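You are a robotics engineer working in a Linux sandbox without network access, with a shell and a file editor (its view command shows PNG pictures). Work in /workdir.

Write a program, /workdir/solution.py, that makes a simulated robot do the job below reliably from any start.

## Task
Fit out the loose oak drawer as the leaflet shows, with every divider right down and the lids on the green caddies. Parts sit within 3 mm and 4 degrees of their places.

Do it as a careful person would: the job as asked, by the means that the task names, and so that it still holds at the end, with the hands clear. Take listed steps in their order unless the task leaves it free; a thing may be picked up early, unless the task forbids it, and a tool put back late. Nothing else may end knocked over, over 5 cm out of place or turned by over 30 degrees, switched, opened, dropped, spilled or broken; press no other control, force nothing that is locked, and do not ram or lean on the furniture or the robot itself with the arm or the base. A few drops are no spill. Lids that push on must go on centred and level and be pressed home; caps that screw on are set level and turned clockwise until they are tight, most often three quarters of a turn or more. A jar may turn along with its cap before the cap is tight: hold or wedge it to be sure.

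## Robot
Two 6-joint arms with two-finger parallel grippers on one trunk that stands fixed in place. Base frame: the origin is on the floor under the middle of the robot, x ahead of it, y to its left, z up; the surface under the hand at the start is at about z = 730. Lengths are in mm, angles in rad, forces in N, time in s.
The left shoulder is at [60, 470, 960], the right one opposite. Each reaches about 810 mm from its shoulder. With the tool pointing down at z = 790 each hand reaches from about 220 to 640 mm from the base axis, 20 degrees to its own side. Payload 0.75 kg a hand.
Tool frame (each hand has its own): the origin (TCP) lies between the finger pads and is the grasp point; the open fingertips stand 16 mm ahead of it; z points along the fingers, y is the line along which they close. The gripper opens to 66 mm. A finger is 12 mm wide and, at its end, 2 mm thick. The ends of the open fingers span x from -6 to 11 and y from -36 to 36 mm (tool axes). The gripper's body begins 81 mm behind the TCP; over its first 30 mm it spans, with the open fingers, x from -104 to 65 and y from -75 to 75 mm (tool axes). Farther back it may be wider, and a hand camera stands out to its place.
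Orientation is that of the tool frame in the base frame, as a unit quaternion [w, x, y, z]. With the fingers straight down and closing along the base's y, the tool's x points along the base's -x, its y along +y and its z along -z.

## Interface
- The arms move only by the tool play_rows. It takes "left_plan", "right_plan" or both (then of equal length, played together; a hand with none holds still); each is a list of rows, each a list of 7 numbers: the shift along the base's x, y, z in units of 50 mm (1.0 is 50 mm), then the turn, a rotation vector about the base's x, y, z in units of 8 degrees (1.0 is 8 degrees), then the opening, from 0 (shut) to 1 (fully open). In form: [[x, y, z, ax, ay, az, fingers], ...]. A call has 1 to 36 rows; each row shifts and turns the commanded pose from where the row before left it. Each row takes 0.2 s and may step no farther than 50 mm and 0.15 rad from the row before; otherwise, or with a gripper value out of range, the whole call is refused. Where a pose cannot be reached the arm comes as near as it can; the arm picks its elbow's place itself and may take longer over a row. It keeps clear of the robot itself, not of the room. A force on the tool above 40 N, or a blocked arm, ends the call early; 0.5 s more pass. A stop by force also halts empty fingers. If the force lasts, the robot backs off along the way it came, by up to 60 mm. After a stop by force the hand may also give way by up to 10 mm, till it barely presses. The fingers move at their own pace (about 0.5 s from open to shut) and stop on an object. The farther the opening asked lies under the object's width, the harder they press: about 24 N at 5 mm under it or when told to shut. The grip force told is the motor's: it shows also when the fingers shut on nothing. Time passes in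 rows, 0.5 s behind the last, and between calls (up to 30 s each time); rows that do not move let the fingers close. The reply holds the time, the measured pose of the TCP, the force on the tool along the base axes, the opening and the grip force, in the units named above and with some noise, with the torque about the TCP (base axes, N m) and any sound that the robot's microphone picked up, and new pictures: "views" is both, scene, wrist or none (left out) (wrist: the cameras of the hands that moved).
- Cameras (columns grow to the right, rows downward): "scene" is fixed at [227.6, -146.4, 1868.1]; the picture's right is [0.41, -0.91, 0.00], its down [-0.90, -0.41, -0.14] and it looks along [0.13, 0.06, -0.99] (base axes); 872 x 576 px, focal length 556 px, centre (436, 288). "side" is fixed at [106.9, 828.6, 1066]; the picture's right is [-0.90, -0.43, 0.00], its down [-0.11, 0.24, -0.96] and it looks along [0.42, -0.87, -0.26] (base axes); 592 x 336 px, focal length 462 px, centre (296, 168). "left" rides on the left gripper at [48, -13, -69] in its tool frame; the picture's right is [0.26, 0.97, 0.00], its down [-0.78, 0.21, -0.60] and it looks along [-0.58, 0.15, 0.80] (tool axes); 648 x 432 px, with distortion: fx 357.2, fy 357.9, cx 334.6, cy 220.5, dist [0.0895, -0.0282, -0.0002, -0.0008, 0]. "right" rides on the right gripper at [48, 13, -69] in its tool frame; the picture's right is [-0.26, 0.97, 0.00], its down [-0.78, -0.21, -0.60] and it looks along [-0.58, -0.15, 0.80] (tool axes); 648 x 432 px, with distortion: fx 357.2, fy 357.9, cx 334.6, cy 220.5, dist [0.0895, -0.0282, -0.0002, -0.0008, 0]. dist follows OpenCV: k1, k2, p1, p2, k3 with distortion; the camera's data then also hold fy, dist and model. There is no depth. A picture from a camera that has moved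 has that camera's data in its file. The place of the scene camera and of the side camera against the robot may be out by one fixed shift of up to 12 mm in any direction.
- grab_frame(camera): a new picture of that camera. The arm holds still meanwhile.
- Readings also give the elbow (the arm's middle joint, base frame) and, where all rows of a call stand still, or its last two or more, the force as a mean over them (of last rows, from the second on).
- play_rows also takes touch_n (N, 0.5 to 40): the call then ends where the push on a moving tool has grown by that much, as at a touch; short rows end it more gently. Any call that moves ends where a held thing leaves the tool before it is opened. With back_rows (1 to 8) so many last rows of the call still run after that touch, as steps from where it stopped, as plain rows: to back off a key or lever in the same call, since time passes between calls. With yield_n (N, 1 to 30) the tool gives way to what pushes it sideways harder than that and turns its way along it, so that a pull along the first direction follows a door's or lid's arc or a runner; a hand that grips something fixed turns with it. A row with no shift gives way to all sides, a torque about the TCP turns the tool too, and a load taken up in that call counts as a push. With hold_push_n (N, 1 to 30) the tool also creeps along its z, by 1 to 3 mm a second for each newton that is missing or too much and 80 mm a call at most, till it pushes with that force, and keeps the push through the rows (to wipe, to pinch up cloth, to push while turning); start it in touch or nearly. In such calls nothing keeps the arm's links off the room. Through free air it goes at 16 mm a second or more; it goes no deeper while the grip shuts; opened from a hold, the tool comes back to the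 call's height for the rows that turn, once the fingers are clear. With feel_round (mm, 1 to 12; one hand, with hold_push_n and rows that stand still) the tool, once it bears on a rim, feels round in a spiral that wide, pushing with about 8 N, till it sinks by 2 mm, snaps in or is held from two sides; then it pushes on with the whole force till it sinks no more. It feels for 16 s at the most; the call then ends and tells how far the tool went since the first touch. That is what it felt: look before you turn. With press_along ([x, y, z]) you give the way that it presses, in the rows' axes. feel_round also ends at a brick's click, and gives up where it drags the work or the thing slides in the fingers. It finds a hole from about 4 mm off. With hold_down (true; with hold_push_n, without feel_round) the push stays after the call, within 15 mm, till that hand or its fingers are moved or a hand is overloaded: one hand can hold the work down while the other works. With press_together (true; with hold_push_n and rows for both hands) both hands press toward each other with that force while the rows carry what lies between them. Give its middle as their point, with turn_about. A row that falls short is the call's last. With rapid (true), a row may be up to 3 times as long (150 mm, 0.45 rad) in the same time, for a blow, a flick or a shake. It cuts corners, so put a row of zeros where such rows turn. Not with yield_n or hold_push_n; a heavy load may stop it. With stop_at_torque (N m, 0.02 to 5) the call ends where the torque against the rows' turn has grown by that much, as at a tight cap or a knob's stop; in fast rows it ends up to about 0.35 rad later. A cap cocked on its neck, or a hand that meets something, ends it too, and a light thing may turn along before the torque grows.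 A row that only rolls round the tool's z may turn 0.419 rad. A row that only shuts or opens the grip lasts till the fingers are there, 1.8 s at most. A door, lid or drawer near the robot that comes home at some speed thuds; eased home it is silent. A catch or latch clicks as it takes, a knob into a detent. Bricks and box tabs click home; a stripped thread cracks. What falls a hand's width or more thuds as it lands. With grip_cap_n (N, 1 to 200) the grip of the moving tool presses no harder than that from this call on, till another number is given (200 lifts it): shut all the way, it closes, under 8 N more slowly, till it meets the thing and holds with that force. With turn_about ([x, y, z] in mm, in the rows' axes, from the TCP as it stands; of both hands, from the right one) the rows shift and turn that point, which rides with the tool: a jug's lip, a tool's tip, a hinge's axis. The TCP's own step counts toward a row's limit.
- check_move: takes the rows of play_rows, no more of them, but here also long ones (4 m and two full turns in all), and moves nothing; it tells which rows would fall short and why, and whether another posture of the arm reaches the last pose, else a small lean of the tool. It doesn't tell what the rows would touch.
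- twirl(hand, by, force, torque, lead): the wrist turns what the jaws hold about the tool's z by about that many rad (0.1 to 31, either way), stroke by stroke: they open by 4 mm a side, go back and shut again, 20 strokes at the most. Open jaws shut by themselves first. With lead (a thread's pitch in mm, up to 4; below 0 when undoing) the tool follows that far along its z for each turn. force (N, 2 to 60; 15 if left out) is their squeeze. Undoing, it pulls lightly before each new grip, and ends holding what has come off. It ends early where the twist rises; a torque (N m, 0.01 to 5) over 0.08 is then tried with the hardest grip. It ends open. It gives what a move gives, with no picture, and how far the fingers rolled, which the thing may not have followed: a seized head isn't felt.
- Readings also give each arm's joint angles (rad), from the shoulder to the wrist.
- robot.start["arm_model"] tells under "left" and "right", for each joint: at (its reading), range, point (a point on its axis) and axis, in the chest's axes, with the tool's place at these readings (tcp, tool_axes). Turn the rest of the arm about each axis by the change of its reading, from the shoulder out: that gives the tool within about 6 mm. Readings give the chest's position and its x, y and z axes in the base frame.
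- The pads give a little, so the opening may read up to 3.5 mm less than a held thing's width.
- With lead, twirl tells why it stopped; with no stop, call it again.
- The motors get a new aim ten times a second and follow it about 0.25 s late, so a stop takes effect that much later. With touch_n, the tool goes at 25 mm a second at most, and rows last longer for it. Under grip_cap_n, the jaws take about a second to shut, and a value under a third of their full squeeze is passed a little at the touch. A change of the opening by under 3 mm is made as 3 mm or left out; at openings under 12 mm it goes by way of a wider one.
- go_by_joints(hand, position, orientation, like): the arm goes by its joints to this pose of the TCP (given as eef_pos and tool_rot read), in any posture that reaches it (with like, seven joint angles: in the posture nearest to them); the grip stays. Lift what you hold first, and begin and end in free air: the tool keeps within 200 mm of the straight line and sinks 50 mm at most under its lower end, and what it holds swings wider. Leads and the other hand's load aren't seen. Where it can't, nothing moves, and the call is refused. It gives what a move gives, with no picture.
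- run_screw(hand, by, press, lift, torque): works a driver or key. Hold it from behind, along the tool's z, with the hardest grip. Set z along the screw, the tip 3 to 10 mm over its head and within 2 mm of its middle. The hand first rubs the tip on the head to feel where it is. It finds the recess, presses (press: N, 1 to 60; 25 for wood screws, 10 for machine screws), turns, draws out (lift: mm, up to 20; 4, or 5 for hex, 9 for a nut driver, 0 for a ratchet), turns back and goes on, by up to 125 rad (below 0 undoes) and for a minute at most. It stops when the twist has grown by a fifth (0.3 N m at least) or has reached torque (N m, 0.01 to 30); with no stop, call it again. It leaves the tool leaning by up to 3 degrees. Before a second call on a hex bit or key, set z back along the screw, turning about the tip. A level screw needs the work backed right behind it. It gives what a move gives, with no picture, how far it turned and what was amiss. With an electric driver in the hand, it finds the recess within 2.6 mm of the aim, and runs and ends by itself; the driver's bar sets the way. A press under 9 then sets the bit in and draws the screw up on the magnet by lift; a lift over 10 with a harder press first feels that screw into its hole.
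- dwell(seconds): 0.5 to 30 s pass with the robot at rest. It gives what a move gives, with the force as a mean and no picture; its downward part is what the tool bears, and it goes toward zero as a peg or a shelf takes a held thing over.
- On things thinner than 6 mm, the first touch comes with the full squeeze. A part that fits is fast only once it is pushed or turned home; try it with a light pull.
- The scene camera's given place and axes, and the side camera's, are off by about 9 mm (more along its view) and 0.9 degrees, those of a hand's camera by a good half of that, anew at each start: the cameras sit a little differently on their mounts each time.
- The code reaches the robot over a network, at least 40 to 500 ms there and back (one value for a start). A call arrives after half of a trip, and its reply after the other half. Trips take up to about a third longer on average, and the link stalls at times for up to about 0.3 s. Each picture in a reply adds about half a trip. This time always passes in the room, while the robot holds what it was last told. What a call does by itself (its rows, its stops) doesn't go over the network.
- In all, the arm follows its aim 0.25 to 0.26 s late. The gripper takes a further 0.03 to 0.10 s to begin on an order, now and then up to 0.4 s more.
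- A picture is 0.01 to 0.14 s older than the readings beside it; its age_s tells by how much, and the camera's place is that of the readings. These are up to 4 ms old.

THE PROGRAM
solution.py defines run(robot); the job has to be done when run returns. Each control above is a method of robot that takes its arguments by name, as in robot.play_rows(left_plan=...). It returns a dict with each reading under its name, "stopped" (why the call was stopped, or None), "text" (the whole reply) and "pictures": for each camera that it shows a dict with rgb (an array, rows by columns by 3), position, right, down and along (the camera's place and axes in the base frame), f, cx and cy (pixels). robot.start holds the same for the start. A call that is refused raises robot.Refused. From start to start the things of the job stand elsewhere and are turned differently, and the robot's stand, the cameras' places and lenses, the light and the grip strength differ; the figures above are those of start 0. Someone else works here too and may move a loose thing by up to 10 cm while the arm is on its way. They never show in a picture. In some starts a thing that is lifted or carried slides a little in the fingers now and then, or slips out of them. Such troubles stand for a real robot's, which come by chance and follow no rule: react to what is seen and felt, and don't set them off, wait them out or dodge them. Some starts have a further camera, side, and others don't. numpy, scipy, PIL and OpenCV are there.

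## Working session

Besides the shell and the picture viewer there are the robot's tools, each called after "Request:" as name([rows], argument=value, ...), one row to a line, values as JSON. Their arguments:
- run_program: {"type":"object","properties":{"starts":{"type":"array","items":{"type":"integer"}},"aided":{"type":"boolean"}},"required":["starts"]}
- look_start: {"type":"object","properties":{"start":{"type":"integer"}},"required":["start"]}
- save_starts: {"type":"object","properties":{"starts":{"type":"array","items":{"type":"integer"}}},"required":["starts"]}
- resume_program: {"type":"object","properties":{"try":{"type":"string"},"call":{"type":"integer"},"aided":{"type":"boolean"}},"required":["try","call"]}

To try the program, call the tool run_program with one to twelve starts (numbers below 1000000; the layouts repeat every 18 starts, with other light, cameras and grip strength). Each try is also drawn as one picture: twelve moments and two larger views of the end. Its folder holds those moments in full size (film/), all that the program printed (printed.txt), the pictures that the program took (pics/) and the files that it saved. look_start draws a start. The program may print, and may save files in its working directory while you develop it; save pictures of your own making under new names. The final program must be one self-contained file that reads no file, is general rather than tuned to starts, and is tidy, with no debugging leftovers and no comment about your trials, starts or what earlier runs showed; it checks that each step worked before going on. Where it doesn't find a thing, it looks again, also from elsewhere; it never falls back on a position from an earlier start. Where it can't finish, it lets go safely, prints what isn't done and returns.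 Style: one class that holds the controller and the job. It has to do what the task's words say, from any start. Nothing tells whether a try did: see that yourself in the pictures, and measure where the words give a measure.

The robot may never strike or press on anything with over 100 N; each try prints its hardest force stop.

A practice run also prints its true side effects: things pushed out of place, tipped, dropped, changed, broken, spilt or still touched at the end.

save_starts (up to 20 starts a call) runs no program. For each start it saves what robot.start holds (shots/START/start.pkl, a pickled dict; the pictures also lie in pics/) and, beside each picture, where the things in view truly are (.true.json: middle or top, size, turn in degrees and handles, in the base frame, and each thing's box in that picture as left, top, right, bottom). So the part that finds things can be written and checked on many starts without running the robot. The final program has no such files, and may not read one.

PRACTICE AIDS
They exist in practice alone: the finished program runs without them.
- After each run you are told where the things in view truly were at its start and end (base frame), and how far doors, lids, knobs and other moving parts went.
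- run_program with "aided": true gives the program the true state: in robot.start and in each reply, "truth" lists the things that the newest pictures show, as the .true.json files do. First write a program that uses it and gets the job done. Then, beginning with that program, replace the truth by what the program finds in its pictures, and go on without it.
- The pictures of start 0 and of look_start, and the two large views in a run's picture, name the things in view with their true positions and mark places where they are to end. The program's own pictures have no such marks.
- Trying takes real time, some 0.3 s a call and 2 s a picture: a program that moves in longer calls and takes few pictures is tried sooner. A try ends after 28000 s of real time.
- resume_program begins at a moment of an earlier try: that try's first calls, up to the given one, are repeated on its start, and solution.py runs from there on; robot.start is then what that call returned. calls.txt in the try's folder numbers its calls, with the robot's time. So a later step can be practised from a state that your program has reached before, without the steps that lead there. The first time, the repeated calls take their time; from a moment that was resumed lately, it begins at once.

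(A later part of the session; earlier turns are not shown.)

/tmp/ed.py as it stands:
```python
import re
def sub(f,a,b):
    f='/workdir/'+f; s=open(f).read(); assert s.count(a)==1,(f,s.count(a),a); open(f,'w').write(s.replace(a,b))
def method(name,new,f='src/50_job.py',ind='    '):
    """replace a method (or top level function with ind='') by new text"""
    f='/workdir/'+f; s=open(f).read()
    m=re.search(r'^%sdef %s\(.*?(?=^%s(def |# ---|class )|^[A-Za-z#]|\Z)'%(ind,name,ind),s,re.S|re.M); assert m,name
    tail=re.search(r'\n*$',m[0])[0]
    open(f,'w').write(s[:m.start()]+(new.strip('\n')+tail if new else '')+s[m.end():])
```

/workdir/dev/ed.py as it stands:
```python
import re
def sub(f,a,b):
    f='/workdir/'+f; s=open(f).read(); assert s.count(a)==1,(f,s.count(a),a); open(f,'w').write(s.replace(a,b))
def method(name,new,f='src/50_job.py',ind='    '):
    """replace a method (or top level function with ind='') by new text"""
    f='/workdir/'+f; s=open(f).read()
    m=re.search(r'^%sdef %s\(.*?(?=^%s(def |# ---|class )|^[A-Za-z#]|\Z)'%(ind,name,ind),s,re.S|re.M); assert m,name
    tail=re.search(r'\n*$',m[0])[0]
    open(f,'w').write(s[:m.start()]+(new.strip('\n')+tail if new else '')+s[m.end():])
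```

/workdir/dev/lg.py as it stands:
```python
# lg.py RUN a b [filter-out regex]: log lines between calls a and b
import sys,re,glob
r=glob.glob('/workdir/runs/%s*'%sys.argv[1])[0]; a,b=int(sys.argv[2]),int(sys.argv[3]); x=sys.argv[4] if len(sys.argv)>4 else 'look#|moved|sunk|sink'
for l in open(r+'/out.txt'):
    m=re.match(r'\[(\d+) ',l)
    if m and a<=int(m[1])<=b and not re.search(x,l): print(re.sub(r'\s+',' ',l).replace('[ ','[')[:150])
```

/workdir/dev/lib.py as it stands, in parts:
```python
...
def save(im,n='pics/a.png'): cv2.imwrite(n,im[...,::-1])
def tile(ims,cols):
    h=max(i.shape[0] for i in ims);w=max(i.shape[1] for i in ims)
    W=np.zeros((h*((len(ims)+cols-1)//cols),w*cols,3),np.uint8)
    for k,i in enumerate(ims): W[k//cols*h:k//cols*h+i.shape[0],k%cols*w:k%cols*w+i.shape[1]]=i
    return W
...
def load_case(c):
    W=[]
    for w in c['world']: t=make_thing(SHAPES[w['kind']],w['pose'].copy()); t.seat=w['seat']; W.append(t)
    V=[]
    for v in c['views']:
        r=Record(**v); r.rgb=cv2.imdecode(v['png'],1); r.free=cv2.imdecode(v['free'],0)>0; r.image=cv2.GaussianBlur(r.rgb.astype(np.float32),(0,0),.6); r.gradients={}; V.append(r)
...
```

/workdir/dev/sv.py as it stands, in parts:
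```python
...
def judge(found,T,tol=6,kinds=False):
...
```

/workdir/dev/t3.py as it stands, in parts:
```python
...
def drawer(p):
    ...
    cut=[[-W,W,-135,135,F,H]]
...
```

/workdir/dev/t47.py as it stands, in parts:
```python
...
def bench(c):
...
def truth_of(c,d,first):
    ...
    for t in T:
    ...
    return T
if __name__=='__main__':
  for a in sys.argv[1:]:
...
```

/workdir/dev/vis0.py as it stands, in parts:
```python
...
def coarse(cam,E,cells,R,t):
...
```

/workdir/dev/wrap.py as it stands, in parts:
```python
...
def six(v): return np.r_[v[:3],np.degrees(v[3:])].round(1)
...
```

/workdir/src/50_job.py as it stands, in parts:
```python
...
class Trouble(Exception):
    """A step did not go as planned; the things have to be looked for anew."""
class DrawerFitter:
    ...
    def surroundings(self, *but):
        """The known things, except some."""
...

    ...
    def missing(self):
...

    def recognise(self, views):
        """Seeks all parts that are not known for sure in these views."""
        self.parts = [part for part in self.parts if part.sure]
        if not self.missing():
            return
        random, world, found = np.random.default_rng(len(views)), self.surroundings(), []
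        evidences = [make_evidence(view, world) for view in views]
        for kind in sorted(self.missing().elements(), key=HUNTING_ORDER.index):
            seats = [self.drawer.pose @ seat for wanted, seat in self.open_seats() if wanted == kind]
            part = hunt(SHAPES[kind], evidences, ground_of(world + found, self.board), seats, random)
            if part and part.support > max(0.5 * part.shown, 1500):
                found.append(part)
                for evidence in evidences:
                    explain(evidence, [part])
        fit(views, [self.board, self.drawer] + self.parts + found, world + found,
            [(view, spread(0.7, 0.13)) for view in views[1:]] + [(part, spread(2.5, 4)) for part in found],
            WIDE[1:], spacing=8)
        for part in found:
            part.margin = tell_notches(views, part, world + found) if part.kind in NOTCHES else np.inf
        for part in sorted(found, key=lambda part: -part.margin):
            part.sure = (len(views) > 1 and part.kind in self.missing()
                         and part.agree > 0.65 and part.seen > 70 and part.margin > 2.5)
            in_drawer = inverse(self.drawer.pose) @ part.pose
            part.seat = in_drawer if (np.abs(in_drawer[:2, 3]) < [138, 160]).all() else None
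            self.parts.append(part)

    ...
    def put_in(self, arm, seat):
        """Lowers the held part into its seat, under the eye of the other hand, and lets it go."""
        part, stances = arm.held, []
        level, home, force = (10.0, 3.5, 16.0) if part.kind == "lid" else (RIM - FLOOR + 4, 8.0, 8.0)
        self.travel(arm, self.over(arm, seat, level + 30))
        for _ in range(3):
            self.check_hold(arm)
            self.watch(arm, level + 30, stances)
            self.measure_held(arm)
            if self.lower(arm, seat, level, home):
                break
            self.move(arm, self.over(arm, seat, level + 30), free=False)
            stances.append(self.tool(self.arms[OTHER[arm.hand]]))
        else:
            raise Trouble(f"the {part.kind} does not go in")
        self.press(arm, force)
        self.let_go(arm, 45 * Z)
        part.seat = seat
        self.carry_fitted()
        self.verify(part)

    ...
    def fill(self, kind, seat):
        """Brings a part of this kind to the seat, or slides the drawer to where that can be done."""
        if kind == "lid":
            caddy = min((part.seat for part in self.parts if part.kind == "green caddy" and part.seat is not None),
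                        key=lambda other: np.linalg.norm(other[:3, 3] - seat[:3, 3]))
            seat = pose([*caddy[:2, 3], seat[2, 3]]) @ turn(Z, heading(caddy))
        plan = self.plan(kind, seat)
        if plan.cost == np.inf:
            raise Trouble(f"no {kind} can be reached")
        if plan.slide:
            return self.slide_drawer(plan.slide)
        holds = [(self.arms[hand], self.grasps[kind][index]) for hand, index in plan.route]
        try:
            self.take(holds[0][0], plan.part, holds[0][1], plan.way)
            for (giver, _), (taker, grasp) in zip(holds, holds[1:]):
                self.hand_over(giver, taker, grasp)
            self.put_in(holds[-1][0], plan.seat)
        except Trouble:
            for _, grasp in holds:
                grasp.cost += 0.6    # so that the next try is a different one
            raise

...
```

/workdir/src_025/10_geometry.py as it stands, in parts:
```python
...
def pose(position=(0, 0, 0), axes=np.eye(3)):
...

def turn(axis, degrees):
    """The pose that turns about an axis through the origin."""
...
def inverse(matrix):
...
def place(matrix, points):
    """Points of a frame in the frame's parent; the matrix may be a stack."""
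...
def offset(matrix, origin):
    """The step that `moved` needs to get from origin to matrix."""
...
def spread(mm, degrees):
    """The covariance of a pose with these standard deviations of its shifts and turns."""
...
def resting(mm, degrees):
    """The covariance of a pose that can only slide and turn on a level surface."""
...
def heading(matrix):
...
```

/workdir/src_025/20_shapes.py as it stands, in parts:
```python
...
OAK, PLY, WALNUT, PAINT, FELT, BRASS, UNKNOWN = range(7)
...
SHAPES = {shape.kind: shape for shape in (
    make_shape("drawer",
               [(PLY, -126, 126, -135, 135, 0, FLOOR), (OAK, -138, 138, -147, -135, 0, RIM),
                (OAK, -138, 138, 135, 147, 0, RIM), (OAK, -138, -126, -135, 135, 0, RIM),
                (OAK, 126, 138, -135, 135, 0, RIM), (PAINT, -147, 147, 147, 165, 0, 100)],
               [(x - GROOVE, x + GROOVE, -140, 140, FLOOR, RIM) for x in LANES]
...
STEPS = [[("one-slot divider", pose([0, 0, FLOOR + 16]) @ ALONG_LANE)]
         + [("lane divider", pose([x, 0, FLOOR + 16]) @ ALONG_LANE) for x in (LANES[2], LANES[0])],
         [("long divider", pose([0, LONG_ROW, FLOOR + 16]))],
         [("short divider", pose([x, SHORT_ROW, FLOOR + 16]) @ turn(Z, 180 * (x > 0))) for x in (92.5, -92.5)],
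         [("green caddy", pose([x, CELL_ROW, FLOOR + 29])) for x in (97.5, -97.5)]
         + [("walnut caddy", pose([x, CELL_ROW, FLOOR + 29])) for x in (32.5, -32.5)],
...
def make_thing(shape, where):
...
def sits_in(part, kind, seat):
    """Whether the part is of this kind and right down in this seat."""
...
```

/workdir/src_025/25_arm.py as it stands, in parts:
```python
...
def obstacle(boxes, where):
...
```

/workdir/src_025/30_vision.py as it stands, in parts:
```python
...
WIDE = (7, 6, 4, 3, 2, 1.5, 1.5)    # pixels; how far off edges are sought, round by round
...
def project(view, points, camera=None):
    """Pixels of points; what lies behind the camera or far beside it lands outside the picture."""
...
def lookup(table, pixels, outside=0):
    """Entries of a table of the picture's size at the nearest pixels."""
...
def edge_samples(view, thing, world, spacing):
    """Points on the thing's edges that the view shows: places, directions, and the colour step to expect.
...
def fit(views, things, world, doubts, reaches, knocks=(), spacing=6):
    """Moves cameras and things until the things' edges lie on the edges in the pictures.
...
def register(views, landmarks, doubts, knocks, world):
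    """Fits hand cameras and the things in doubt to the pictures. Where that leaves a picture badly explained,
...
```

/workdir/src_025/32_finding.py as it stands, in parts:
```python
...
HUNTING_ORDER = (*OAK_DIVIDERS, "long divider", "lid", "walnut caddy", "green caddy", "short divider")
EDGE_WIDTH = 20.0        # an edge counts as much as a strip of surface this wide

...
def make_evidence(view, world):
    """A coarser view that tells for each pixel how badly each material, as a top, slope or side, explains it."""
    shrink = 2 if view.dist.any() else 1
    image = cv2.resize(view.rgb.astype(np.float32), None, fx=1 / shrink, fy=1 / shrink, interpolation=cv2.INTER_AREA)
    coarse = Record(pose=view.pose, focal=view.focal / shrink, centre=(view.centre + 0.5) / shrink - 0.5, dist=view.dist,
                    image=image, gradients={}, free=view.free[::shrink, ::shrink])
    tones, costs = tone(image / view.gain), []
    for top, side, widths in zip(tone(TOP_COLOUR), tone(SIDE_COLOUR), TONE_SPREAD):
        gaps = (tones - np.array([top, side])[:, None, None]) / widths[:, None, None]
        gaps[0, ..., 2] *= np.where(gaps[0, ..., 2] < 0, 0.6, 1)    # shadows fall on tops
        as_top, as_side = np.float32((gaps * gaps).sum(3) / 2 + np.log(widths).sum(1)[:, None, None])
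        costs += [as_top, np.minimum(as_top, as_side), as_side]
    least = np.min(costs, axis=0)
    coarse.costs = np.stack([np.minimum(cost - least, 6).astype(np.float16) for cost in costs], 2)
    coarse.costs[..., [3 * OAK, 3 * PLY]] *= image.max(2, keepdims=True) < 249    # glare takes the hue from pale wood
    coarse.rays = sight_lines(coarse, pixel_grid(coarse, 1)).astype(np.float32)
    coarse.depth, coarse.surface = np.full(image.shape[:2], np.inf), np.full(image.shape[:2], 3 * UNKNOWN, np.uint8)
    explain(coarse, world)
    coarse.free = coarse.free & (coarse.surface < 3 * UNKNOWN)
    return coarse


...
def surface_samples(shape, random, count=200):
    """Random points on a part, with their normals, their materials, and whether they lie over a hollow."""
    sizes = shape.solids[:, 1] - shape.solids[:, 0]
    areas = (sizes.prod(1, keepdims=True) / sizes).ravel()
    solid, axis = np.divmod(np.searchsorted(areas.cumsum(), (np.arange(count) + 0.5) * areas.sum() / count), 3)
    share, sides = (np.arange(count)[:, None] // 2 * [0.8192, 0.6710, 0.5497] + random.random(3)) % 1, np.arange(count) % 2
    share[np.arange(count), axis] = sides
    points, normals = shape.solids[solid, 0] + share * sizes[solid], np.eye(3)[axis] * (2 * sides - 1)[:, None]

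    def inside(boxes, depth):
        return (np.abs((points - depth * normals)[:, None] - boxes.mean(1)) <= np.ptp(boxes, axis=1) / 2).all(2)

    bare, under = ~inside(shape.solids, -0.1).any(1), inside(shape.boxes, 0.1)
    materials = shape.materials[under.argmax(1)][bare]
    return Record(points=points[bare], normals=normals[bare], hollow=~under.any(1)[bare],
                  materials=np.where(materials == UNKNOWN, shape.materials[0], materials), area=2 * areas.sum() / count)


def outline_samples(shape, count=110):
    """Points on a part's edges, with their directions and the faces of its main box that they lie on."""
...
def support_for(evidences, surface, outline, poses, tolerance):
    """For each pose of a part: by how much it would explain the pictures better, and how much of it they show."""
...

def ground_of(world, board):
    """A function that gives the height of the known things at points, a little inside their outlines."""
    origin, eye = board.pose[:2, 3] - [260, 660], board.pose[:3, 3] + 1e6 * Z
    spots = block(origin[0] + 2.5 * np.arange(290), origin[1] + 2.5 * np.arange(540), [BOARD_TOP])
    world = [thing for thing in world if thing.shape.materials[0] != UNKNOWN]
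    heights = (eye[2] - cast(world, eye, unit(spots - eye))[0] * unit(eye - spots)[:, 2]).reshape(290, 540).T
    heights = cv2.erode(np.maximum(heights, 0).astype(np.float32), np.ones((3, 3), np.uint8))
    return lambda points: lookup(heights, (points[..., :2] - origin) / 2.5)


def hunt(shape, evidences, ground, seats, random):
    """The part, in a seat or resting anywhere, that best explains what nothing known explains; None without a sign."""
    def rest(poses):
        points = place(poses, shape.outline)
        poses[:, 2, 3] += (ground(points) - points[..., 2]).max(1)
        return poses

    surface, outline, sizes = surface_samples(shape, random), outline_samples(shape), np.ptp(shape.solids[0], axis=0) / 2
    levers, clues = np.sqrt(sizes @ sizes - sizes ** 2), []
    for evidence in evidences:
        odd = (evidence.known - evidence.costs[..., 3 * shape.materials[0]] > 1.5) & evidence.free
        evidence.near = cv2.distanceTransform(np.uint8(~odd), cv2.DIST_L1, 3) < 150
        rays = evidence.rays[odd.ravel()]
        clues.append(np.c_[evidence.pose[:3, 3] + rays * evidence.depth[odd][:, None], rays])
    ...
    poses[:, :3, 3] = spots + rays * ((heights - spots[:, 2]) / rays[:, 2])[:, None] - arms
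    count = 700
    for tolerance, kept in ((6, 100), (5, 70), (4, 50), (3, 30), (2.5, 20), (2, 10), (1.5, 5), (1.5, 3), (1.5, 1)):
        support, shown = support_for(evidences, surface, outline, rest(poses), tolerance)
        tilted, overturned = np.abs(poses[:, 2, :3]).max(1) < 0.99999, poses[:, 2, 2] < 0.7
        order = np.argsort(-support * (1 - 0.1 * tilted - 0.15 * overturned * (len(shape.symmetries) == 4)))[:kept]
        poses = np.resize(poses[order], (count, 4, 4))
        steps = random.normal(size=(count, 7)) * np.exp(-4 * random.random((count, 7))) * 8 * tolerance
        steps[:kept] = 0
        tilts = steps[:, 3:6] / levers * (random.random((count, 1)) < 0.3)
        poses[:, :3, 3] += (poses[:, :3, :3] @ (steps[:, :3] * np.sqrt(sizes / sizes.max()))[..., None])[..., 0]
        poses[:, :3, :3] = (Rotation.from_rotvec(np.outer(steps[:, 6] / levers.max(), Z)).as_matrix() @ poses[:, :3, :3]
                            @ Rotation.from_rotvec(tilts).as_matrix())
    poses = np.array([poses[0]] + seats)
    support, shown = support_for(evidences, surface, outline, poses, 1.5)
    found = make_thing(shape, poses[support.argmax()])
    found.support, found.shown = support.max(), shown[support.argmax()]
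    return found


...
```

View /workdir/pics/a.png

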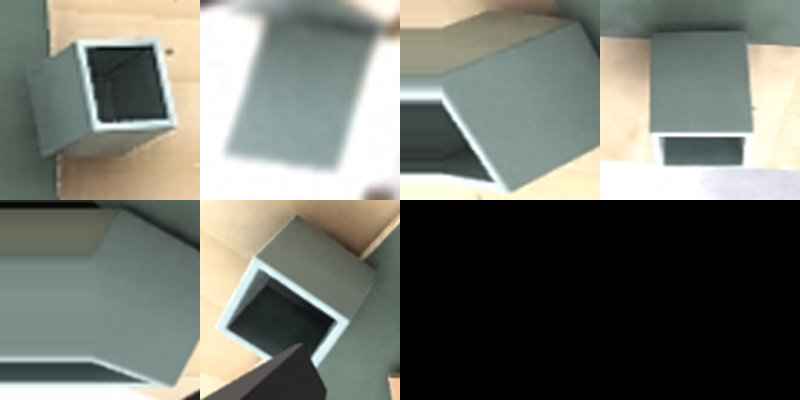

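```bash
cd /workdir && cat > /tmp/e1.py <<'E'
exec(open('/workdir/dev/ed.py').read())
f='src/32_finding.py'
sub(f,'''EDGE_WIDTH = 20.0 ''','''FLIPS = np.array([np.eye(4), turn(X, 180), turn(X, 90), turn(X, -90), turn(Y, 90), turn(Y, -90)])
EDGE_WIDTH = 20.0 ''')
sub(f,'''        steps[:kept] = 0
''','''        steps[:kept] = 0
        poses[kept:] = poses[kept:] @ random.choice(FLIPS, count - kept, p=[0.85, 0.07, 0.02, 0.02, 0.02, 0.02])
''')
sub(f,'''    world = [thing for thing in world if thing.shape.materials[0] != UNKNOWN]
''','''    world = [obstacle(thing.shape.solids, thing.pose) if thing.kind.endswith("caddy") else thing
             for thing in world if thing.shape.materials[0] != UNKNOWN]
''')
sub(f,'''def hunt(shape, evidences, ground, seats, random):
    """The part, in a seat or resting anywhere, that best explains what nothing known explains; None without a sign."""''',
'''def hunt(shape, evidences, ground, guesses, random):
    """The part, in a guessed pose or resting anywhere, that best explains what nothing known explains; or None."""''')
sub(f,'''    poses = np.array([poses[0]] + seats)
''','''    poses = np.array([poses[0]] + guesses)
''')
f='src/50_job.py'
sub(f,'''        self.parts = [part for part in self.parts if part.sure]
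        if not self.missing():''','''        guesses = [(part.kind, part.pose) for part in self.parts if part.seat is not None and not part.sure]
        self.parts = [part for part in self.parts if part.sure]
        guesses += [(kind, self.drawer.pose @ seat) for kind, seat in self.open_seats()]
        if not self.missing():''')
sub(f,'''            seats = [self.drawer.pose @ seat for wanted, seat in self.open_seats() if wanted == kind]
            part = hunt(SHAPES[kind], evidences, ground_of(world + found, self.board), seats, random)
''','''            part = hunt(SHAPES[kind], evidences, ground_of(world + found, self.board),
                        [where for guessed, where in guesses if guessed == kind], random)
''')
method('open_seats','''
    def caddy_under(self, seat):
        return next((part for part in self.parts if sits_in(part, "green caddy", pose(-29 * Z) @ seat)), None)

    def open_seats(self):
        """The places of the leaflet that are still to be filled, in its order. Those of lids follow the caddies."""
        seats = []
        for kind, seat in itertools.chain(*STEPS):
            caddy = self.caddy_under(seat)
            if not any(sits_in(part, kind, seat) for part in self.parts):
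                seats.append((kind, pose([*caddy.seat[:2, 3], seat[2, 3]]) @ turn(Z, heading(caddy.seat)) if caddy else seat))
        return seats
''')
sub(f,'''        if kind == "lid":
            caddy = min((part.seat for part in self.parts if part.kind == "green caddy" and part.seat is not None),
                        key=lambda other: np.linalg.norm(other[:3, 3] - seat[:3, 3]))
            seat = pose([*caddy[:2, 3], seat[2, 3]]) @ turn(Z, heading(caddy))
''','')
sub(f,'''        else:
            raise Trouble(f"the {part.kind} does not go in")
''','''        else:
            if self.caddy_under(seat):
                self.caddy_under(seat).sure = False
            raise Trouble(f"the {part.kind} does not go in")
''')
E
python3 /tmp/e1.py && (timeout 550 python3 dev/t47.py 026_start26:0 026_start30:1,2,3,4,5 > /tmp/o1.txt 2>&1 & timeout 550 python3 dev/t47.py 024_start23 024_start24 024_start25 025_start22 025_start27 > /tmp/o2.txt 2>&1; wait; cat /tmp/o1.txt /tmp/o2.txt)
```

```text
026_start26 0 92s 3.0/0.89/175 2.8/0.92/77 3.2/0.89/358 2.2/0.94/118 <green c e1 y-6 t106/13 q2.5/0.73/120/24694> 1.8/0.86/198 3.2/0.93/554/m12.7 3.3/0.92/507/m10.1 3.9/0.93/208/m9.4 3.7/0.86/466/m9.2 4.3/0.95/155/m1.9? 1.4/0.91/113/m0.5? {}
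026_start30 1 5s 3.2/1.00/101 {}
026_start30 2 5s <lid e161 y17 t28/0 q2.2/0.19/31?/1941> {}
026_start30 3 7s 1.0/0.38/123? {}
026_start30 4 8s <lid e16 y1 t32/0 q1.2/0.17/130?/8522> {}
026_start30 5 9s 0.9/0.37/220? {}
024_start23 0 72s 3.1/0.91/103 2.5/0.89/50? 3.4/0.95/210 3.7/0.90/156 1.8/0.89/265 2.4/0.78/134 3.3/0.98/126/m7.5 3.4/0.86/286/m4.4 3.4/0.92/312/m4.2 3.5/0.90/330/m4.1 3.9/0.92/169/m2.9 4.0/0.90/125/m2.4? {}
024_start24 0 84s 3.4/0.95/181 3.0/0.85/103 3.1/0.93/383 3.7/0.91/134 2.4/0.89/101 1.5/0.84/90 3.3/0.96/624/m14.1 2.8/0.94/203/m14.1 3.7/0.91/480/m11.6 3.6/0.89/604/m10.3 4.1/0.91/95/m1.2? 2.6/0.92/106/m1.0? {}
024_start25 0 88s 2.7/0.85/157 2.6/0.88/123 2.7/0.97/262 2.8/0.93/266 2.0/0.89/153 1.4/0.92/264 3.2/0.96/287/m19.3 3.5/0.84/554/m13.9 3.4/0.84/581/m11.7 3.4/0.89/514/m8.5 3.2/0.89/151/m8.0 1.7/0.89/127/m0.8? {}
025_start22 0 70s 3.6/0.89/190 3.4/0.89/171 3.1/0.90/294 3.4/0.86/291 1.8/0.92/254 2.3/0.78/122 3.3/0.94/188/m13.6 3.4/0.91/411/m9.5 4.0/0.94/469/m8.4 3.5/0.87/357/m7.1 2.5/0.92/73/m3.2 1.6/0.91/100/m0.7? {}
025_start27 0 53s 3.5/0.87/115 <lid e3 y-6 t5/16 q1.4/0.71/56?/6254> 3.6/0.89/84 <walnut  e10 y0 t164/0 q2.7/0.62/60?/8383> 1.8/0.91/243 1.8/0.92/193 3.2/0.90/176/m13.2 3.1/0.94/416/m10.7 3.3/0.86/347/m7.6 3.4/0.91/384/m5.5 2.6/0.87/78/m4.5 2.3/0.94/69/m0.9? {}
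```

```bash
cd /workdir && cat > /tmp/e1.py <<'E'
exec(open('/workdir/dev/ed.py').read())
f='src/32_finding.py'
sub(f,'''    bare, under = ~inside(shape.solids, -0.1).any(1), inside(shape.boxes, 0.1)
    materials = shape.materials[under.argmax(1)][bare]
''','''    bare = ~inside(shape.solids, -0.1).any(1) & (inside(shape.solids, 0.1).argmax(1) == solid)
    under = inside(shape.boxes, 0.1)
    materials = shape.materials[under.argmax(1)][bare]
''')
E
python3 /tmp/e1.py; cat > dev/t48.py <<'E'
exec(open('dev/t47.py').read().split("if __name__")[0])
C=pickle.load(open('cases/rc_026_start30.pkl','rb')); c=C[int(sys.argv[1])]; d,views=bench(c); n=len(d.parts); d.recognise(views); g=d.parts[-1]
print(judge([g],truth_of(c,d,False)),six(offset(g.seat,np.eye(4))),[six(offset(p.seat,np.eye(4))) for p in d.parts if p.kind=='green caddy'])
T=truth_of(c,d,False); dr=[t for t in T if t.kind=='drawer'][0]
for t in T:
    if t.kind in('lid','green caddy'): print(t.kind,six(offset(inverse(dr.pose)@t.pose,np.eye(4))),t.tilt)
ims=[]
for v in views:
    u=project(v,g.pose[None,:3,3])[0]
    if lookup(v.free,u[None])[0]:
        r=int(v.focal[0]/np.linalg.norm(v.pose[:3,3]-g.pose[:3,3])*60); k=130/r
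        im=cv2.resize(cv2.getRectSubPix(v.rgb,(2*r,2*r),tuple(u)),(260,260),interpolation=cv2.INTER_CUBIC)
        s=edge_samples(v,g,d.surroundings(),5)
        for q in (project(v,place(g.pose,s.points))-u)*k+129.5: cv2.circle(im,tuple((q*16).round().astype(int)),14,(0,0,255),-1,cv2.LINE_AA,4)
        ims.append(im)
save(tile(ims,3))
E
timeout 550 python3 dev/t47.py 026_start26:0 025_start27 > /tmp/o1.txt 2>&1 & timeout 200 python3 dev/t48.py 5; wait; cat /tmp/o1.txt
```

```text
0.9/0.37/220? [  97.5 -107.4   73.4   -1.5   -3.1 -179.6] [array([  97.7, -106.3,   38.8,    0.1,    0.1,   90.3]), array([ -96.7, -106.9,   38.8,    0.1,    0.2,    0.3])]
026_start26 0 89s 3.0/0.89/175 2.8/0.92/77 3.2/0.88/358 2.2/0.94/118 2.6/0.78/159 1.5/0.87/198 3.2/0.93/555/m12.7 3.3/0.92/507/m10.1 3.9/0.93/208/m9.3 3.7/0.86/466/m9.2 4.2/0.97/153/m1.9? 1.3/0.79/127/m0.4? {}
025_start27 0 53s 3.5/0.87/113 <lid e4 y-6 t5/16 q1.4/0.70/56?/6254> 3.6/0.89/84 3.6/0.86/105 2.0/0.91/243 2.0/0.90/192 3.2/0.90/176/m13.1 3.1/0.95/416/m10.7 3.3/0.86/347/m7.6 3.4/0.91/384/m5.5 2.7/0.71/90/m4.6 2.8/0.95/70/m1.2? {}Traceback (most recent call last):
  File "/workdir/dev/t48.py", line 4, in <module>
    T=truth_of(c,d,False); dr=[t for t in T if t.kind=='drawer'][0]
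                              ~~~~~~~~~~~~~~~~~~~~~~~~~~~~~~~~~~^^^
IndexError: list index out of range
```

View /workdir/pics/a.png

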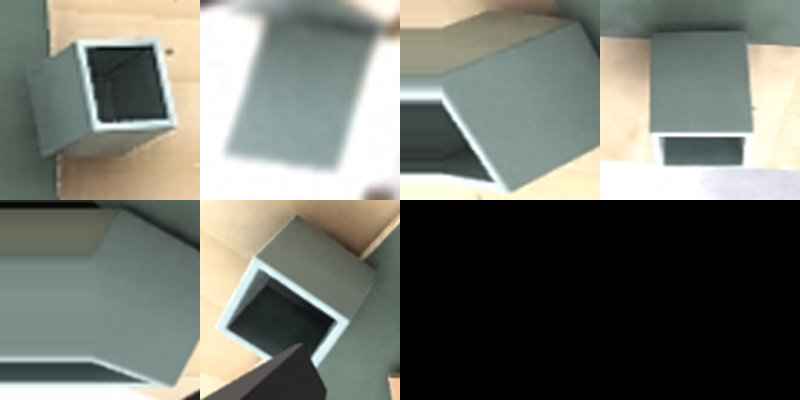

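```bash
cd /workdir && sed -i 's/^T=truth_of(c,d,False); dr=.*/T=truth_of(c,d,False); dr=d.drawer/' dev/t48.py && timeout 200 python3 dev/t48.py 5; python3 dev/lg.py 026_start30 485 505 | cut -c1-220
```

```text
0.9/0.37/220? [  97.5 -107.4   73.4   -1.5   -3.1 -179.6] [array([  97.7, -106.3,   38.8,    0.1,    0.1,   90.3]), array([ -96.7, -106.9,   38.8,    0.1,    0.2,    0.3])]
green caddy [ -97.  -106.6   39.    -0.    -0.  -180. ] 0
green caddy [  99.  -107.5   39.    -0.    -0.  -180. ] 0
lid [ -74.9 -414.6    7.5   -0.    -0.  -145. ] 0
lid [  99.  -108.5   68.5   -0.    -0.  -180. ] 0
[485 t1183] est [-1.4 3.2 1.8 0.8 -0.8 0.5] TRUE [-1.7 2.8 2.5] yaw -0.3 tilt 2.0 grip [-3.2 0.6 4.9 -1.6 -16.9 0.7] 
[487 t1185] est [-2.7 2.7 0.7 1.2 0.2 0.7] TRUE [-2.7 2.8 0.5] yaw -0.3 tilt 0.0 grip [-3.2 0.6 4.9 -1.6 -16.9 0.7] 
[488 t1188] TROUBLE the right arm was stopped: stopped in row 5 (right hand): the held thing left the tool; the commanded pose is now the measured one
[495 t1210] RECOGNISE 1 cpu 4 lid? 570,-201,802 t1 0.50/8 {} 
[497 t1221] RECOGNISE 2 cpu 4 lid? 571,-196,801 t27 0.35/39 {} 
[499 t1232] RECOGNISE 3 cpu 5 lid? 564,-200,808 t18 0.48/143 {} 
[501 t1245] RECOGNISE 4 cpu 7 lid? 563,-200,802 t18 0.40/116 {} 
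[503 t1257] RECOGNISE 5 cpu 8 lid? 567,-200,803 t4 0.50/143 {} 
[503 t1257] PLAN lid [97.7 -106.3] cost 0.2 slide 0 (('right', 165),) [567.3 -199.9 803.5] lean 16 cpu 0.9 
[505 t1273] TROUBLE the lid is not where it was @ fill_all fill fill take approach 
```

View /workdir/pics/a.png

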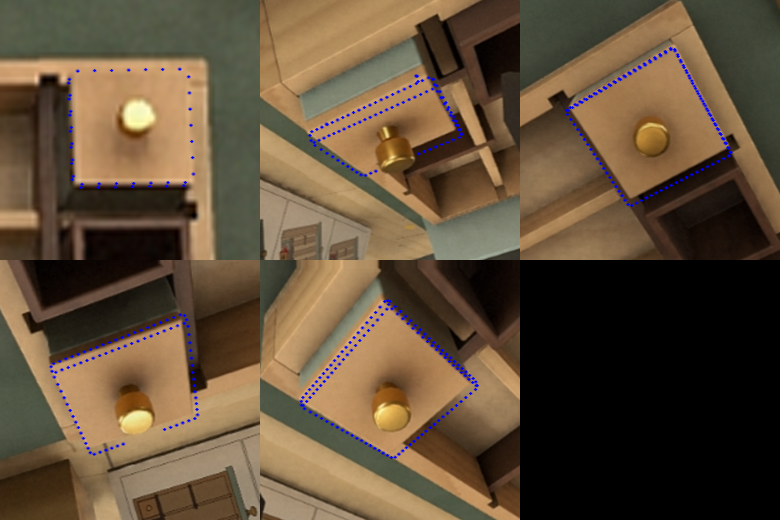

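```bash
cd /workdir && cat > dev/t49.py <<'E'
exec(open('dev/t47.py').read().split("if __name__")[0])
C=pickle.load(open('cases/rc_026_start30.pkl','rb'))
_sf=support_for
for k in (2,3,4,5,7,9):
    c=C[k]; d,views=bench(c); world=d.surroundings(); ev=[make_evidence(v,world) for v in views]; rnd=np.random.default_rng(k)
    G=[d.drawer.pose@s for kk,s in d.open_seats() if kk=='lid']
    p=hunt(SHAPES['lid'],ev,ground_of(world,d.board),[],rnd)
    for P in [p.pose]+G:
        S,O=surface_samples(p.shape,rnd),outline_samples(p.shape); su,sh=support_for(ev,S,O,P[None],1.5)
        t=make_thing(p.shape,P.copy()); fit(views,[t],world+[t],[(t,spread(2.5,4))],WIDE[1:],spacing=8)
        su2,_=support_for(ev,S,O,t.pose[None],1.5)
        print(k,len(views),six(offset(inverse(d.drawer.pose)@P,np.eye(4))),'sup %.0f/%.0f'%(su[0],sh[0]),'-> %.0f  %.2f/%d'%(su2[0],t.agree,t.seen),six(offset(t.pose,P)))
E
timeout 500 python3 dev/t49.py
```

```text
2 2 [ 215.7 -203.9   10.4  -27.8    9.1  -74.4] sup 3123/1637 -> 2885  0.19/31 [-0.2  0.2  0.4 -0.3  0.3  0.3]
2 2 [  97.7 -106.3   68.     0.     0.    90.3] sup 3535/4151 -> 4292  0.72/77 [ 1.4  0.1 -0.2  0.9 -0.   0.2]
2 2 [ -96.7 -106.9   68.     0.     0.     0.3] sup -5563/1840 -> -5410  1.00/20 [-0.7  0.3 -0.3  0.   0.2  0.2]
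3 3 [  99.7 -108.4   75.8    0.     0.    87.8] sup 5352/6364 -> 8452  0.43/120 [-0.3 -0.3 -3.6 -2.8 -3.9  2.9]
3 3 [  97.7 -106.3   68.     0.     0.    90.3] sup 6112/6423 -> 6731  0.73/129 [ 0.8 -2.1  1.   0.3 -0.6 -0.3]
3 3 [ -96.7 -106.9   68.     0.     0.     0.3] sup -5226/1717 -> -5067  0.77/33 [-0.6  0.1 -0.2 -0.3  0.  -0.1]
4 4 [  97.8 -108.6   86.1  -49.3   -0.   170.6] sup 9664/7679 -> 9258  0.19/125 [-0.6  0.  -1.6 -1.2 -0.5  2.4]
4 4 [  97.7 -106.3   68.     0.     0.    90.3] sup 9885/8182 -> 13986  0.74/165 [ 1.  -2.3  0.8  0.   0.4 -0.3]
4 4 [ -96.7 -106.9   68.     0.     0.     0.3] sup -5005/1644 -> -5403  0.82/39 [-0.5  0.4 -0.7  0.   0.5 -0.1]
5 5 [  97.7 -107.7   75.8   -0.    -0.  -179.5] sup 11127/11174 -> 11043  0.34/219 [-0.5  0.2 -1.3 -0.3 -0.  -0.4]
5 5 [  97.7 -106.3   68.     0.     0.    90.3] sup 14298/10695 -> 17135  0.79/235 [ 0.9 -1.9  0.8  0.1 -0.1 -0.2]
5 5 [ -96.7 -106.9   68.     0.     0.     0.3] sup -5371/1765 -> -5429  0.82/39 [-0.7  0.4 -0.8  0.1  0.4 -0.1]
7 3 [  96.6 -108.4   75.8    0.     0.    91. ] sup 7329/7214 -> 9183  0.52/128 [-0.2 -0.1 -3.  -0.4  3.3 -1.1]
7 3 [  97.7 -106.3   68.     0.     0.    90.3] sup 6091/6928 -> 10947  0.76/131 [ 0.9 -1.9  1.1  0.1  0.6 -0.1]
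7 3 [ -96.7 -106.9   68.     0.     0.     0.3] sup -5135/1699 -> -4928  1.00/20 [-0.8 -0.2 -0.2  0.1  0.2  0.3]
9 5 [  97.7 -108.7   75.8   -0.    -0.   -91.6] sup 11799/10813 -> 18074  0.50/236 [ 0.5  0.4 -6.1 -0.4  1.3  1.5]
9 5 [  97.7 -106.3   68.     0.     0.    90.3] sup 10652/11657 -> 19839  0.75/243 [ 1.  -2.1  0.9  0.4  0.3 -0. ]
9 5 [ -96.7 -106.9   68.     0.     0.     0.3] sup -5372/1763 -> -5184  0.93/22 [-0.8 -0.  -0.4  0.3  0.4  0.5]
```

```bash
cd /workdir && cat > /tmp/e1.py <<'E'
exec(open('/workdir/dev/ed.py').read())
f='src/32_finding.py'
sub(f,'''image=image, gradients={}, free=view.free[::shrink, ::shrink])''','''image=image, gradients={}, free=view.free[::shrink, ::shrink], view=view)''')
sub(f,'''def hunt(shape, evidences, ground, guesses, random):''','''def hunt(shape, evidences, world, ground, guesses, random):''')
sub(f,'''        return poses

    surface, outline''','''        return poses

    def merit(where):
        twin = make_thing(shape, where)
        fit([evidence.view for evidence in evidences], [twin], world + [twin], [(twin, spread(2.5, 4))], WIDE[1:], spacing=8)
        return support_for(evidences, surface, outline, twin.pose[None], 1.5)[0][0] * (0.5 + twin.agree)

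    surface, outline''')
sub(f,'''    found = make_thing(shape, poses[support.argmax()])
    found.support, found.shown = support.max(), shown[support.argmax()]
''','''    rivals = np.flatnonzero(support > 0.4 * support.max())
    best = max(rivals, key=lambda k: merit(poses[k])) if len(rivals) > 1 else support.argmax()
    found = make_thing(shape, poses[best])
    found.support, found.shown = support[best], shown[best]
''')
f='src/50_job.py'
sub(f,'''hunt(SHAPES[kind], evidences, ground_of(world + found, self.board),''','''hunt(SHAPES[kind], evidences, world + found, ground_of(world + found, self.board),''')
E
python3 /tmp/e1.py && (timeout 550 python3 dev/t47.py 026_start30:1,2,3,4,5,6,7,8,9,10,11,12,13 026_start29:2,3 026_start29 026_start30 026_start32 > /tmp/o1.txt 2>&1 & timeout 550 python3 dev/t47.py 024_start23 024_start24 024_start25 025_start22 025_start28 025_start33 > /tmp/o2.txt 2>&1; wait; cat /tmp/o1.txt /tmp/o2.txt)
```

```text
026_start30 1 5s 3.3/1.00/101 {}
026_start30 2 5s 0.9/0.67/77 {}
026_start30 3 6s 1.0/0.66/131 {}
026_start30 4 7s 0.8/0.68/165 {}
026_start30 5 9s 0.9/0.84/235 {}
026_start30 6 5s 0.9/0.69/54? {}
026_start30 7 6s 1.0/0.80/131 {}
026_start30 8 8s 0.8/0.79/180 {}
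026_start30 9 9s 1.1/0.82/247 {}
026_start30 10 5s 1.3/0.89/62? {}
026_start30 11 6s 0.9/0.72/122 {}
026_start30 12 7s 0.7/0.85/166 {}
026_start30 13 9s 0.7/0.78/226 {}
026_start29 2 5s 4.0/0.97/84/m1.6? {}
026_start29 3 6s 3.8/0.99/189/m5.8 {}
026_start29 0 89s 2.8/0.94/157 1.8/0.80/78 2.7/0.95/310 3.1/0.98/85 1.9/0.89/243 1.2/0.92/329 2.8/0.96/282/m21.3 3.9/0.89/514/m11.6 3.1/0.77/491/m10.1 3.5/0.93/432/m7.4 3.1/0.85/109/m5.9 2.2/0.94/145/m0.8? {}
026_start30 0 90s 2.8/0.90/165 2.3/0.93/138 3.3/0.99/142 3.2/0.96/186 1.4/0.91/222 1.5/0.88/140 3.1/0.96/594/m13.9 3.5/0.87/490/m11.6 3.6/0.95/247/m9.9 3.4/0.92/576/m7.9 2.9/0.89/185/m6.4 3.7/1.00/132/m2.8 {}
026_start32 0 85s 3.0/0.89/124 2.7/0.83/177 3.3/0.91/297 3.2/0.88/138 1.6/0.92/130 0.7/0.78/240 2.8/0.94/311/m18.5 3.5/0.94/577/m14.9 3.6/0.91/473/m12.7 3.7/0.89/513/m5.5 1.9/0.76/79/m4.9 1.9/0.96/104/m1.1? {}
024_start23 0 73s 3.1/0.91/103 2.5/0.88/50? 3.5/0.94/211 3.6/0.90/157 1.9/0.90/265 2.3/0.79/134 3.3/0.98/126/m7.5 3.4/0.86/286/m4.4 3.4/0.92/312/m4.2 3.5/0.90/330/m4.1 3.6/0.87/176/m2.8 4.2/0.97/126/m2.4? {}
024_start24 0 82s 3.4/0.94/181 3.0/0.86/103 3.1/0.93/383 3.6/0.91/134 2.7/0.89/101 1.7/0.86/92 3.3/0.96/624/m14.1 2.8/0.94/203/m14.1 3.7/0.92/480/m11.6 3.6/0.89/604/m10.3 2.6/0.90/106/m1.1? 4.0/0.94/97/m1.1? {}
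024_start25 0 93s 2.7/0.86/157 2.6/0.89/123 2.7/0.97/262 2.6/0.93/266 1.7/0.92/264 2.0/0.89/153 3.2/0.96/287/m19.3 3.5/0.84/554/m13.9 3.4/0.84/582/m11.7 3.4/0.88/514/m8.5 3.1/0.89/151/m8.0 1.8/0.92/127/m0.7? {}
025_start22 0 75s 3.6/0.89/190 3.4/0.89/171 3.3/0.91/294 3.6/0.86/291 1.9/0.92/254 2.1/0.78/122 3.3/0.94/188/m13.7 3.4/0.92/411/m9.5 4.0/0.94/469/m8.5 3.5/0.86/357/m7.1 2.6/0.91/72/m3.3 1.6/0.91/100/m0.7? {}
025_start28 0 78s 3.6/0.95/147 2.6/0.82/145 3.2/0.83/308 3.3/0.79/271 1.3/0.76/195 0.9/0.93/170 3.1/0.87/299/m15.8 3.7/0.87/519/m10.0 3.3/0.79/472/m9.2 2.7/0.86/94/m4.4 4.7/0.71/298/m2.7 1.9/0.96/78/m1.0? {}
025_start33 0 93s 2.8/0.90/177 1.5/0.80/113 3.1/0.89/312 1.3/0.90/130 2.1/0.92/160 1.3/0.88/164 3.6/0.98/314/m18.6 3.6/0.84/582/m15.9 3.4/0.84/570/m11.6 3.3/0.96/502/m10.5 2.8/0.86/131/m5.0 2.1/0.77/65/m2.3? {}
```

```bash
cd /workdir && cat > /tmp/e1.py <<'E'
exec(open('/workdir/dev/ed.py').read())
f='src/32_finding.py'
sub(f,'''    coarse.free = coarse.free & (coarse.surface < 3 * UNKNOWN)
''','''    coarse.free, coarse.near = coarse.free & (coarse.surface < 3 * UNKNOWN), np.ones_like(coarse.free)
''')
sub(f,'''def ground_of(world, board):''','''def presence(views, part, world):
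    """By how much the pictures' colours and edges speak for a part being at its place; below zero if against."""
    surface, outline = surface_samples(part.shape, np.random.default_rng(0)), outline_samples(part.shape)
    support, shown = support_for([make_evidence(view, world) for view in views], surface, outline, part.pose[None], 1.5)
    return support[0] / (shown[0] + 300)


def ground_of(world, board):''')
sub('src/50_job.py','part.support > max(0.5 * part.shown, 1500)','part.support > max(0.3 * part.shown, 1500)')
E
python3 /tmp/e1.py; cat dev/t44.py; cat > dev/t50.py <<'E'
exec(open('dev/lib.py').read())
import time
for run in sys.argv[1:]:
    C=pickle.load(open(f'cases/{run}.pkl','rb'))
    for c in C:
        if c['held'] or not c['doubts'] or any(i<2 or c['world'][i]['seat'] is None for i,_ in c['doubts']): continue
        W,V,world=load_case(c); ds=[(W[1],resting(1.2,.35))]+[(W[i],d) for i,d in c['doubts']]
        register(V,W[:2],ds,[8*d for _,d in ds],world); out=[]; t=time.process_time()
        for p,_ in ds[1:]: out.append('%s %.2f/%d P%.1f'%(p.kind[:5],p.agree,p.seen,presence(V,p,[w for w in world if w is not p])))
        t=time.process_time()-t; ab=[]
        if len(ds)==2:
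            op=[(k,s) for st in STEPS for k,s in st if not any(sits_in(p,k,s) for p in W[2:])][:2]
            for k,s in op:
                g=make_thing(SHAPES[k],W[1].pose@s); fit(V,[g],world+[g],[(g,spread(.8,.6))],WIDE[1:]); ab.append('%s %.2f/%d P%.1f'%(k[:5],g.agree,g.seen,presence(V,g,world)))
        print(run[-2:],c['call'],' | '.join(out),'%.1fs'%t,'  ABSENT',' | '.join(ab),flush=True)
E
timeout 550 python3 dev/t50.py 026_start29 026_start30 > /tmp/o1.txt 2>&1 & timeout 550 python3 dev/t50.py 026_start32 023_start19  > /tmp/o2.txt 2>&1; wait; cat /tmp/o1.txt /tmp/o2.txt
```

```text
# regression of register() on recorded looks: t44.py run,run [calls to show]
exec(open('dev/lib.py').read())
import time,collections
if os.environ.get('SET'): exec(os.environ['SET'])
runs=sys.argv[1].split(','); show=[int(a) for a in sys.argv[2:]]; ims=[]; E=collections.defaultdict(list); A=collections.defaultdict(list); t0=time.time()
for run in runs:
 for c in pickle.load(open('cases/%s.pkl'%run,'rb')):
    if not c['doubts'] or (show and c['call'] not in show) or len(c['doubts'])>1: continue
    i,d=c['doubts'][0]; H=[T for T,j in c['held'].values() if j==i]
    W,V,world=load_case(c); p=W[i]; dr=W[1]; old=p.pose
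    if p is dr: continue
    if H: d,kn=[carried(x,H[0]@pose(10*Z),p.pose[:3,3]) for x in (spread((1.3,.8,1.5),(.8,1.4,3) if p.kind=='lid' else (.45,1.4,.45)),spread((4.5,0,5),(0,5,0)))]
    if run=='023_start19' and 178<c['call']<261: continue
    register(V,W[:2],[(dr,resting(1.2,.35)),(p,d)],[8*resting(1.2,.35),kn if H else 8*d],world)
    A[p.kind[-7:],bool(H)].append(p.agree if p.seen>15 else np.nan)
    T=from_truth(c['truth']); td=[t for t in T if t.kind=='drawer']; tp=[t for t in T if t.kind==p.kind]
    if show: ims+=[draw(v,[dr,p],world,1.2,str(c['call'])) for v in V if v.seen]
    if not td or not tp: continue
    tp=min(tp,key=lambda t:np.linalg.norm(t.pose[:3,3]-p.pose[:3,3]))
    e=(inverse(dr.pose)@p.pose)[:3,3]-(inverse(td[0].pose)@tp.pose)[:3,3]; tl=np.degrees(np.arccos(abs(p.pose[2,2])))
    if np.linalg.norm(p.pose[:2,3]-dr.pose[:2,3])>200: continue
    bad=np.abs(e).max()>2.5 or abs(tl-tp.tilt)>2.5; E[p.kind].append(np.r_[abs(e),abs(tl-tp.tilt),p.agree,bad])
    if show: print('%d %s %.2f/%d'%(c['call'],p.kind[:4],p.agree,p.seen),['%.2f'%v.agree for v in V],e.round(1),'%.1f/%d'%(tl,tp.tilt),'BAD' if bad else '')
    elif bad: print(run[-3:],c['call'],p.kind[:5],'%.2f'%p.agree,e.round(),end=', ')
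print('\n%.0f s'%(time.time()-t0))
for k,e in E.items(): print(k,len(e),np.median(e,0)[:5],np.mean(e,0))
print({k:np.nanpercentile(a,[0,10,50]).round(2).tolist() for k,a in A.items()})
if show: save(tile(ims,2))
29 85 one-s 0.92/145 P3.1 1.0s   ABSENT lane  0.34/82 P-2.4 | lane  0.00/21 P-2.7
29 209 lane  0.95/126 P3.5 1.0s   ABSENT lane  0.07/25 P0.0 | long  0.11/106 P-2.9
29 311 lane  0.99/130 P2.3 1.0s   ABSENT long  0.21/52 P-3.5 | short 0.19/21 P-1.5
29 357 long  0.60/125 P4.1 0.8s   ABSENT short 0.00/0 P0.0 | short 0.00/0 P0.0
29 424 short 0.83/72 P1.7 0.9s   ABSENT short 0.20/38 P-2.0 | green 0.11/9 P-2.0
29 456 short 0.90/63 P1.6 0.7s   ABSENT green 0.22/35 P-2.8 | green 0.30/8 P-2.0
29 488 green 0.95/129 P3.0 0.8s   ABSENT green 0.08/34 P-2.6 | walnu 0.45/47 P-1.7
29 550 green 0.88/199 P2.8 0.8s   ABSENT walnu 0.15/73 P-3.1 | walnu 0.29/120 P-3.0
29 583 walnu 0.92/129 P2.5 0.9s   ABSENT walnu 0.14/118 P-1.8 | lid 0.28/36 P-2.5
29 612 walnu 0.92/158 P2.1 0.8s   ABSENT lid 0.00/1 P-0.5 | lid 0.45/88 P-2.9
29 636 lid 0.89/104 P1.8 0.8s   ABSENT lid 0.00/0 P0.0
29 669 lid 0.80/95 P1.4 0.8s   ABSENT 
29 672 lid 0.92/117 P1.4 0.6s   ABSENT 
29 691 lid 0.93/15 P1.1 | lid 0.80/63 P1.6 | walnu 0.96/29 P2.2 | walnu 0.93/71 P2.4 | long  0.64/64 P2.4 | short 0.85/34 P2.3 | short 0.82/32 P0.6 3.1s   ABSENT 
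30 78 one-s 0.91/139 P4.1 0.9s   ABSENT lane  0.35/80 P-2.3 | lane  0.00/20 P-2.6
30 125 lane  0.97/126 P2.4 0.9s   ABSENT lane  0.00/0 P0.0 | long  0.20/52 P-2.2
30 164 lane  0.97/143 P2.6 0.9s   ABSENT long  0.33/36 P-2.1 | short 0.16/25 P-2.6
30 222 long  0.79/199 P1.5 0.9s   ABSENT short 0.14/11 P0.0 | short 0.00/0 P0.0
30 256 short 0.60/84 P1.7 0.8s   ABSENT short 0.00/0 P0.0 | green 0.00/4 P0.0
30 292 short 0.70/106 P1.2 0.8s   ABSENT green 0.20/34 P-2.8 | green 0.21/24 P-2.5
30 324 green 0.92/144 P2.9 0.8s   ABSENT green 0.00/0 P0.0 | walnu 0.23/96 P-2.7
30 354 green 0.96/141 P2.9 0.7s   ABSENT walnu 0.18/43 P-3.1 | walnu 0.15/48 P-3.1
30 386 walnu 0.84/149 P1.9 0.8s   ABSENT walnu 0.18/191 P-2.6 | lid 0.56/53 P-2.2
30 437 walnu 0.71/175 P2.2 0.8s   ABSENT lid 0.77/67 P-2.3 | lid 0.52/74 P-2.8
30 505 lid 0.00/20 P2.1 0.5s   ABSENT lid 1.00/23 P0.4 | lid 0.43/32 P-2.1
30 519 lid 0.00/26 P0.0 0.5s   ABSENT lid 0.80/5 P0.0 | lid 0.50/50 P-2.6
30 543 lid 0.50/43 P1.3 0.4s   ABSENT lid 0.98/49 P0.1 | lid 0.00/0 P0.0
30 576 lid 0.87/77 P1.6 0.6s   ABSENT lid 0.00/0 P0.0
30 612 lid 0.91/112 P1.4 0.8s   ABSENT 
30 616 lid 0.60/48 P1.6 | walnu 0.96/52 P2.3 | long  0.85/82 P2.0 | short 0.65/34 P1.0 | short 0.69/36 P1.9 | walnu 0.98/57 P2.5 | lid 0.68/25 P1.1 2.8s   ABSENT 
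32 98 one-s 0.97/98 P2.9 0.9s   ABSENT lane  0.24/108 P-2.5 | lane  0.19/25 P-2.7
32 146 lane  0.90/136 P4.0 1.0s   ABSENT lane  0.00/0 P-0.1 | long  0.18/107 P-3.0
32 179 lane  0.95/150 P2.9 0.9s   ABSENT long  0.19/75 P-2.7 | short 0.00/0 P0.0
32 229 long  0.76/262 P3.1 0.9s   ABSENT short 0.32/3 P0.0 | short 0.00/0 P0.0
32 276 short 0.80/66 P2.5 0.8s   ABSENT short 0.00/0 P0.0 | green 0.00/2 P0.0
32 345 short 0.87/108 P2.0 0.9s   ABSENT green 0.28/43 P-2.8 | green 0.13/41 P-2.8
32 374 green 0.89/212 P2.9 0.8s   ABSENT green 0.13/29 P0.0 | walnu 0.18/161 P-2.7
32 402 green 0.88/194 P3.3 0.9s   ABSENT walnu 0.21/99 P-2.8 | walnu 0.14/175 P-2.9
32 441 walnu 0.87/181 P2.2 0.9s   ABSENT walnu 0.21/183 P-2.8 | lid 0.47/75 P-2.7
32 474 walnu 0.89/114 P1.9 0.8s   ABSENT lid 0.61/31 P-2.3 | lid 0.57/63 P-2.7
32 504 lid 0.90/76 P1.4 0.8s   ABSENT lid 0.00/0 P0.0
32 531 lid 0.87/102 P1.4 0.8s   ABSENT 
32 533 lid 0.80/44 P1.3 | lid 0.94/51 P0.8 | walnu 0.92/72 P1.2 | walnu 0.92/75 P1.3 | long  0.85/13 P0.0 | short 0.97/30 P2.2 | short 1.00/29 P2.2 2.5s   ABSENT 
19 84 one-s 0.93/133 P3.1 0.9s   ABSENT lane  0.05/126 P-2.7 | lane  0.09/23 P-2.6
19 130 lane  0.91/143 P2.8 0.9s   ABSENT lane  0.00/1 P0.0 | long  0.24/23 P0.0
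19 164 lane  0.92/162 P2.2 0.9s   ABSENT long  0.22/98 P-2.8 | short 0.00/0 P0.0
19 327 long  0.80/227 P2.0 0.9s   ABSENT short 0.00/0 P0.0 | short 0.00/0 P0.0
19 377 short 0.78/134 P2.7 0.9s   ABSENT short 0.00/0 P0.0 | green 0.00/4 P0.0
19 432 short 0.74/126 P2.1 0.8s   ABSENT green 0.33/45 P-2.7 | green 0.28/15 P-1.8
19 464 green 0.82/186 P3.5 0.8s   ABSENT green 0.00/3 P0.0 | walnu 0.26/120 P-3.0
19 516 green 0.67/169 P2.8 0.8s   ABSENT walnu 0.17/186 P-3.1 | walnu 0.23/169 P-3.1
19 550 walnu 0.80/160 P2.2 0.8s   ABSENT walnu 0.22/196 P-2.6 | lid 0.59/67 P-2.6
19 583 walnu 0.75/148 P2.3 0.8s   ABSENT lid 0.22/33 P-2.8 | lid 0.67/41 P-2.6
19 607 lid 0.89/91 P0.7 0.8s   ABSENT lid 0.00/0 P0.0
19 636 lid 0.69/103 P1.2 0.7s   ABSENT 
19 657 lid 0.69/59 P1.7 | lid 0.57/21 P0.5 | walnu 0.86/29 P2.5 | walnu 0.98/59 P2.4 | short 0.85/33 P2.3 | short 0.62/33 P1.0 | long  0.79/71 P1.9 3.0s   ABSENT 
```

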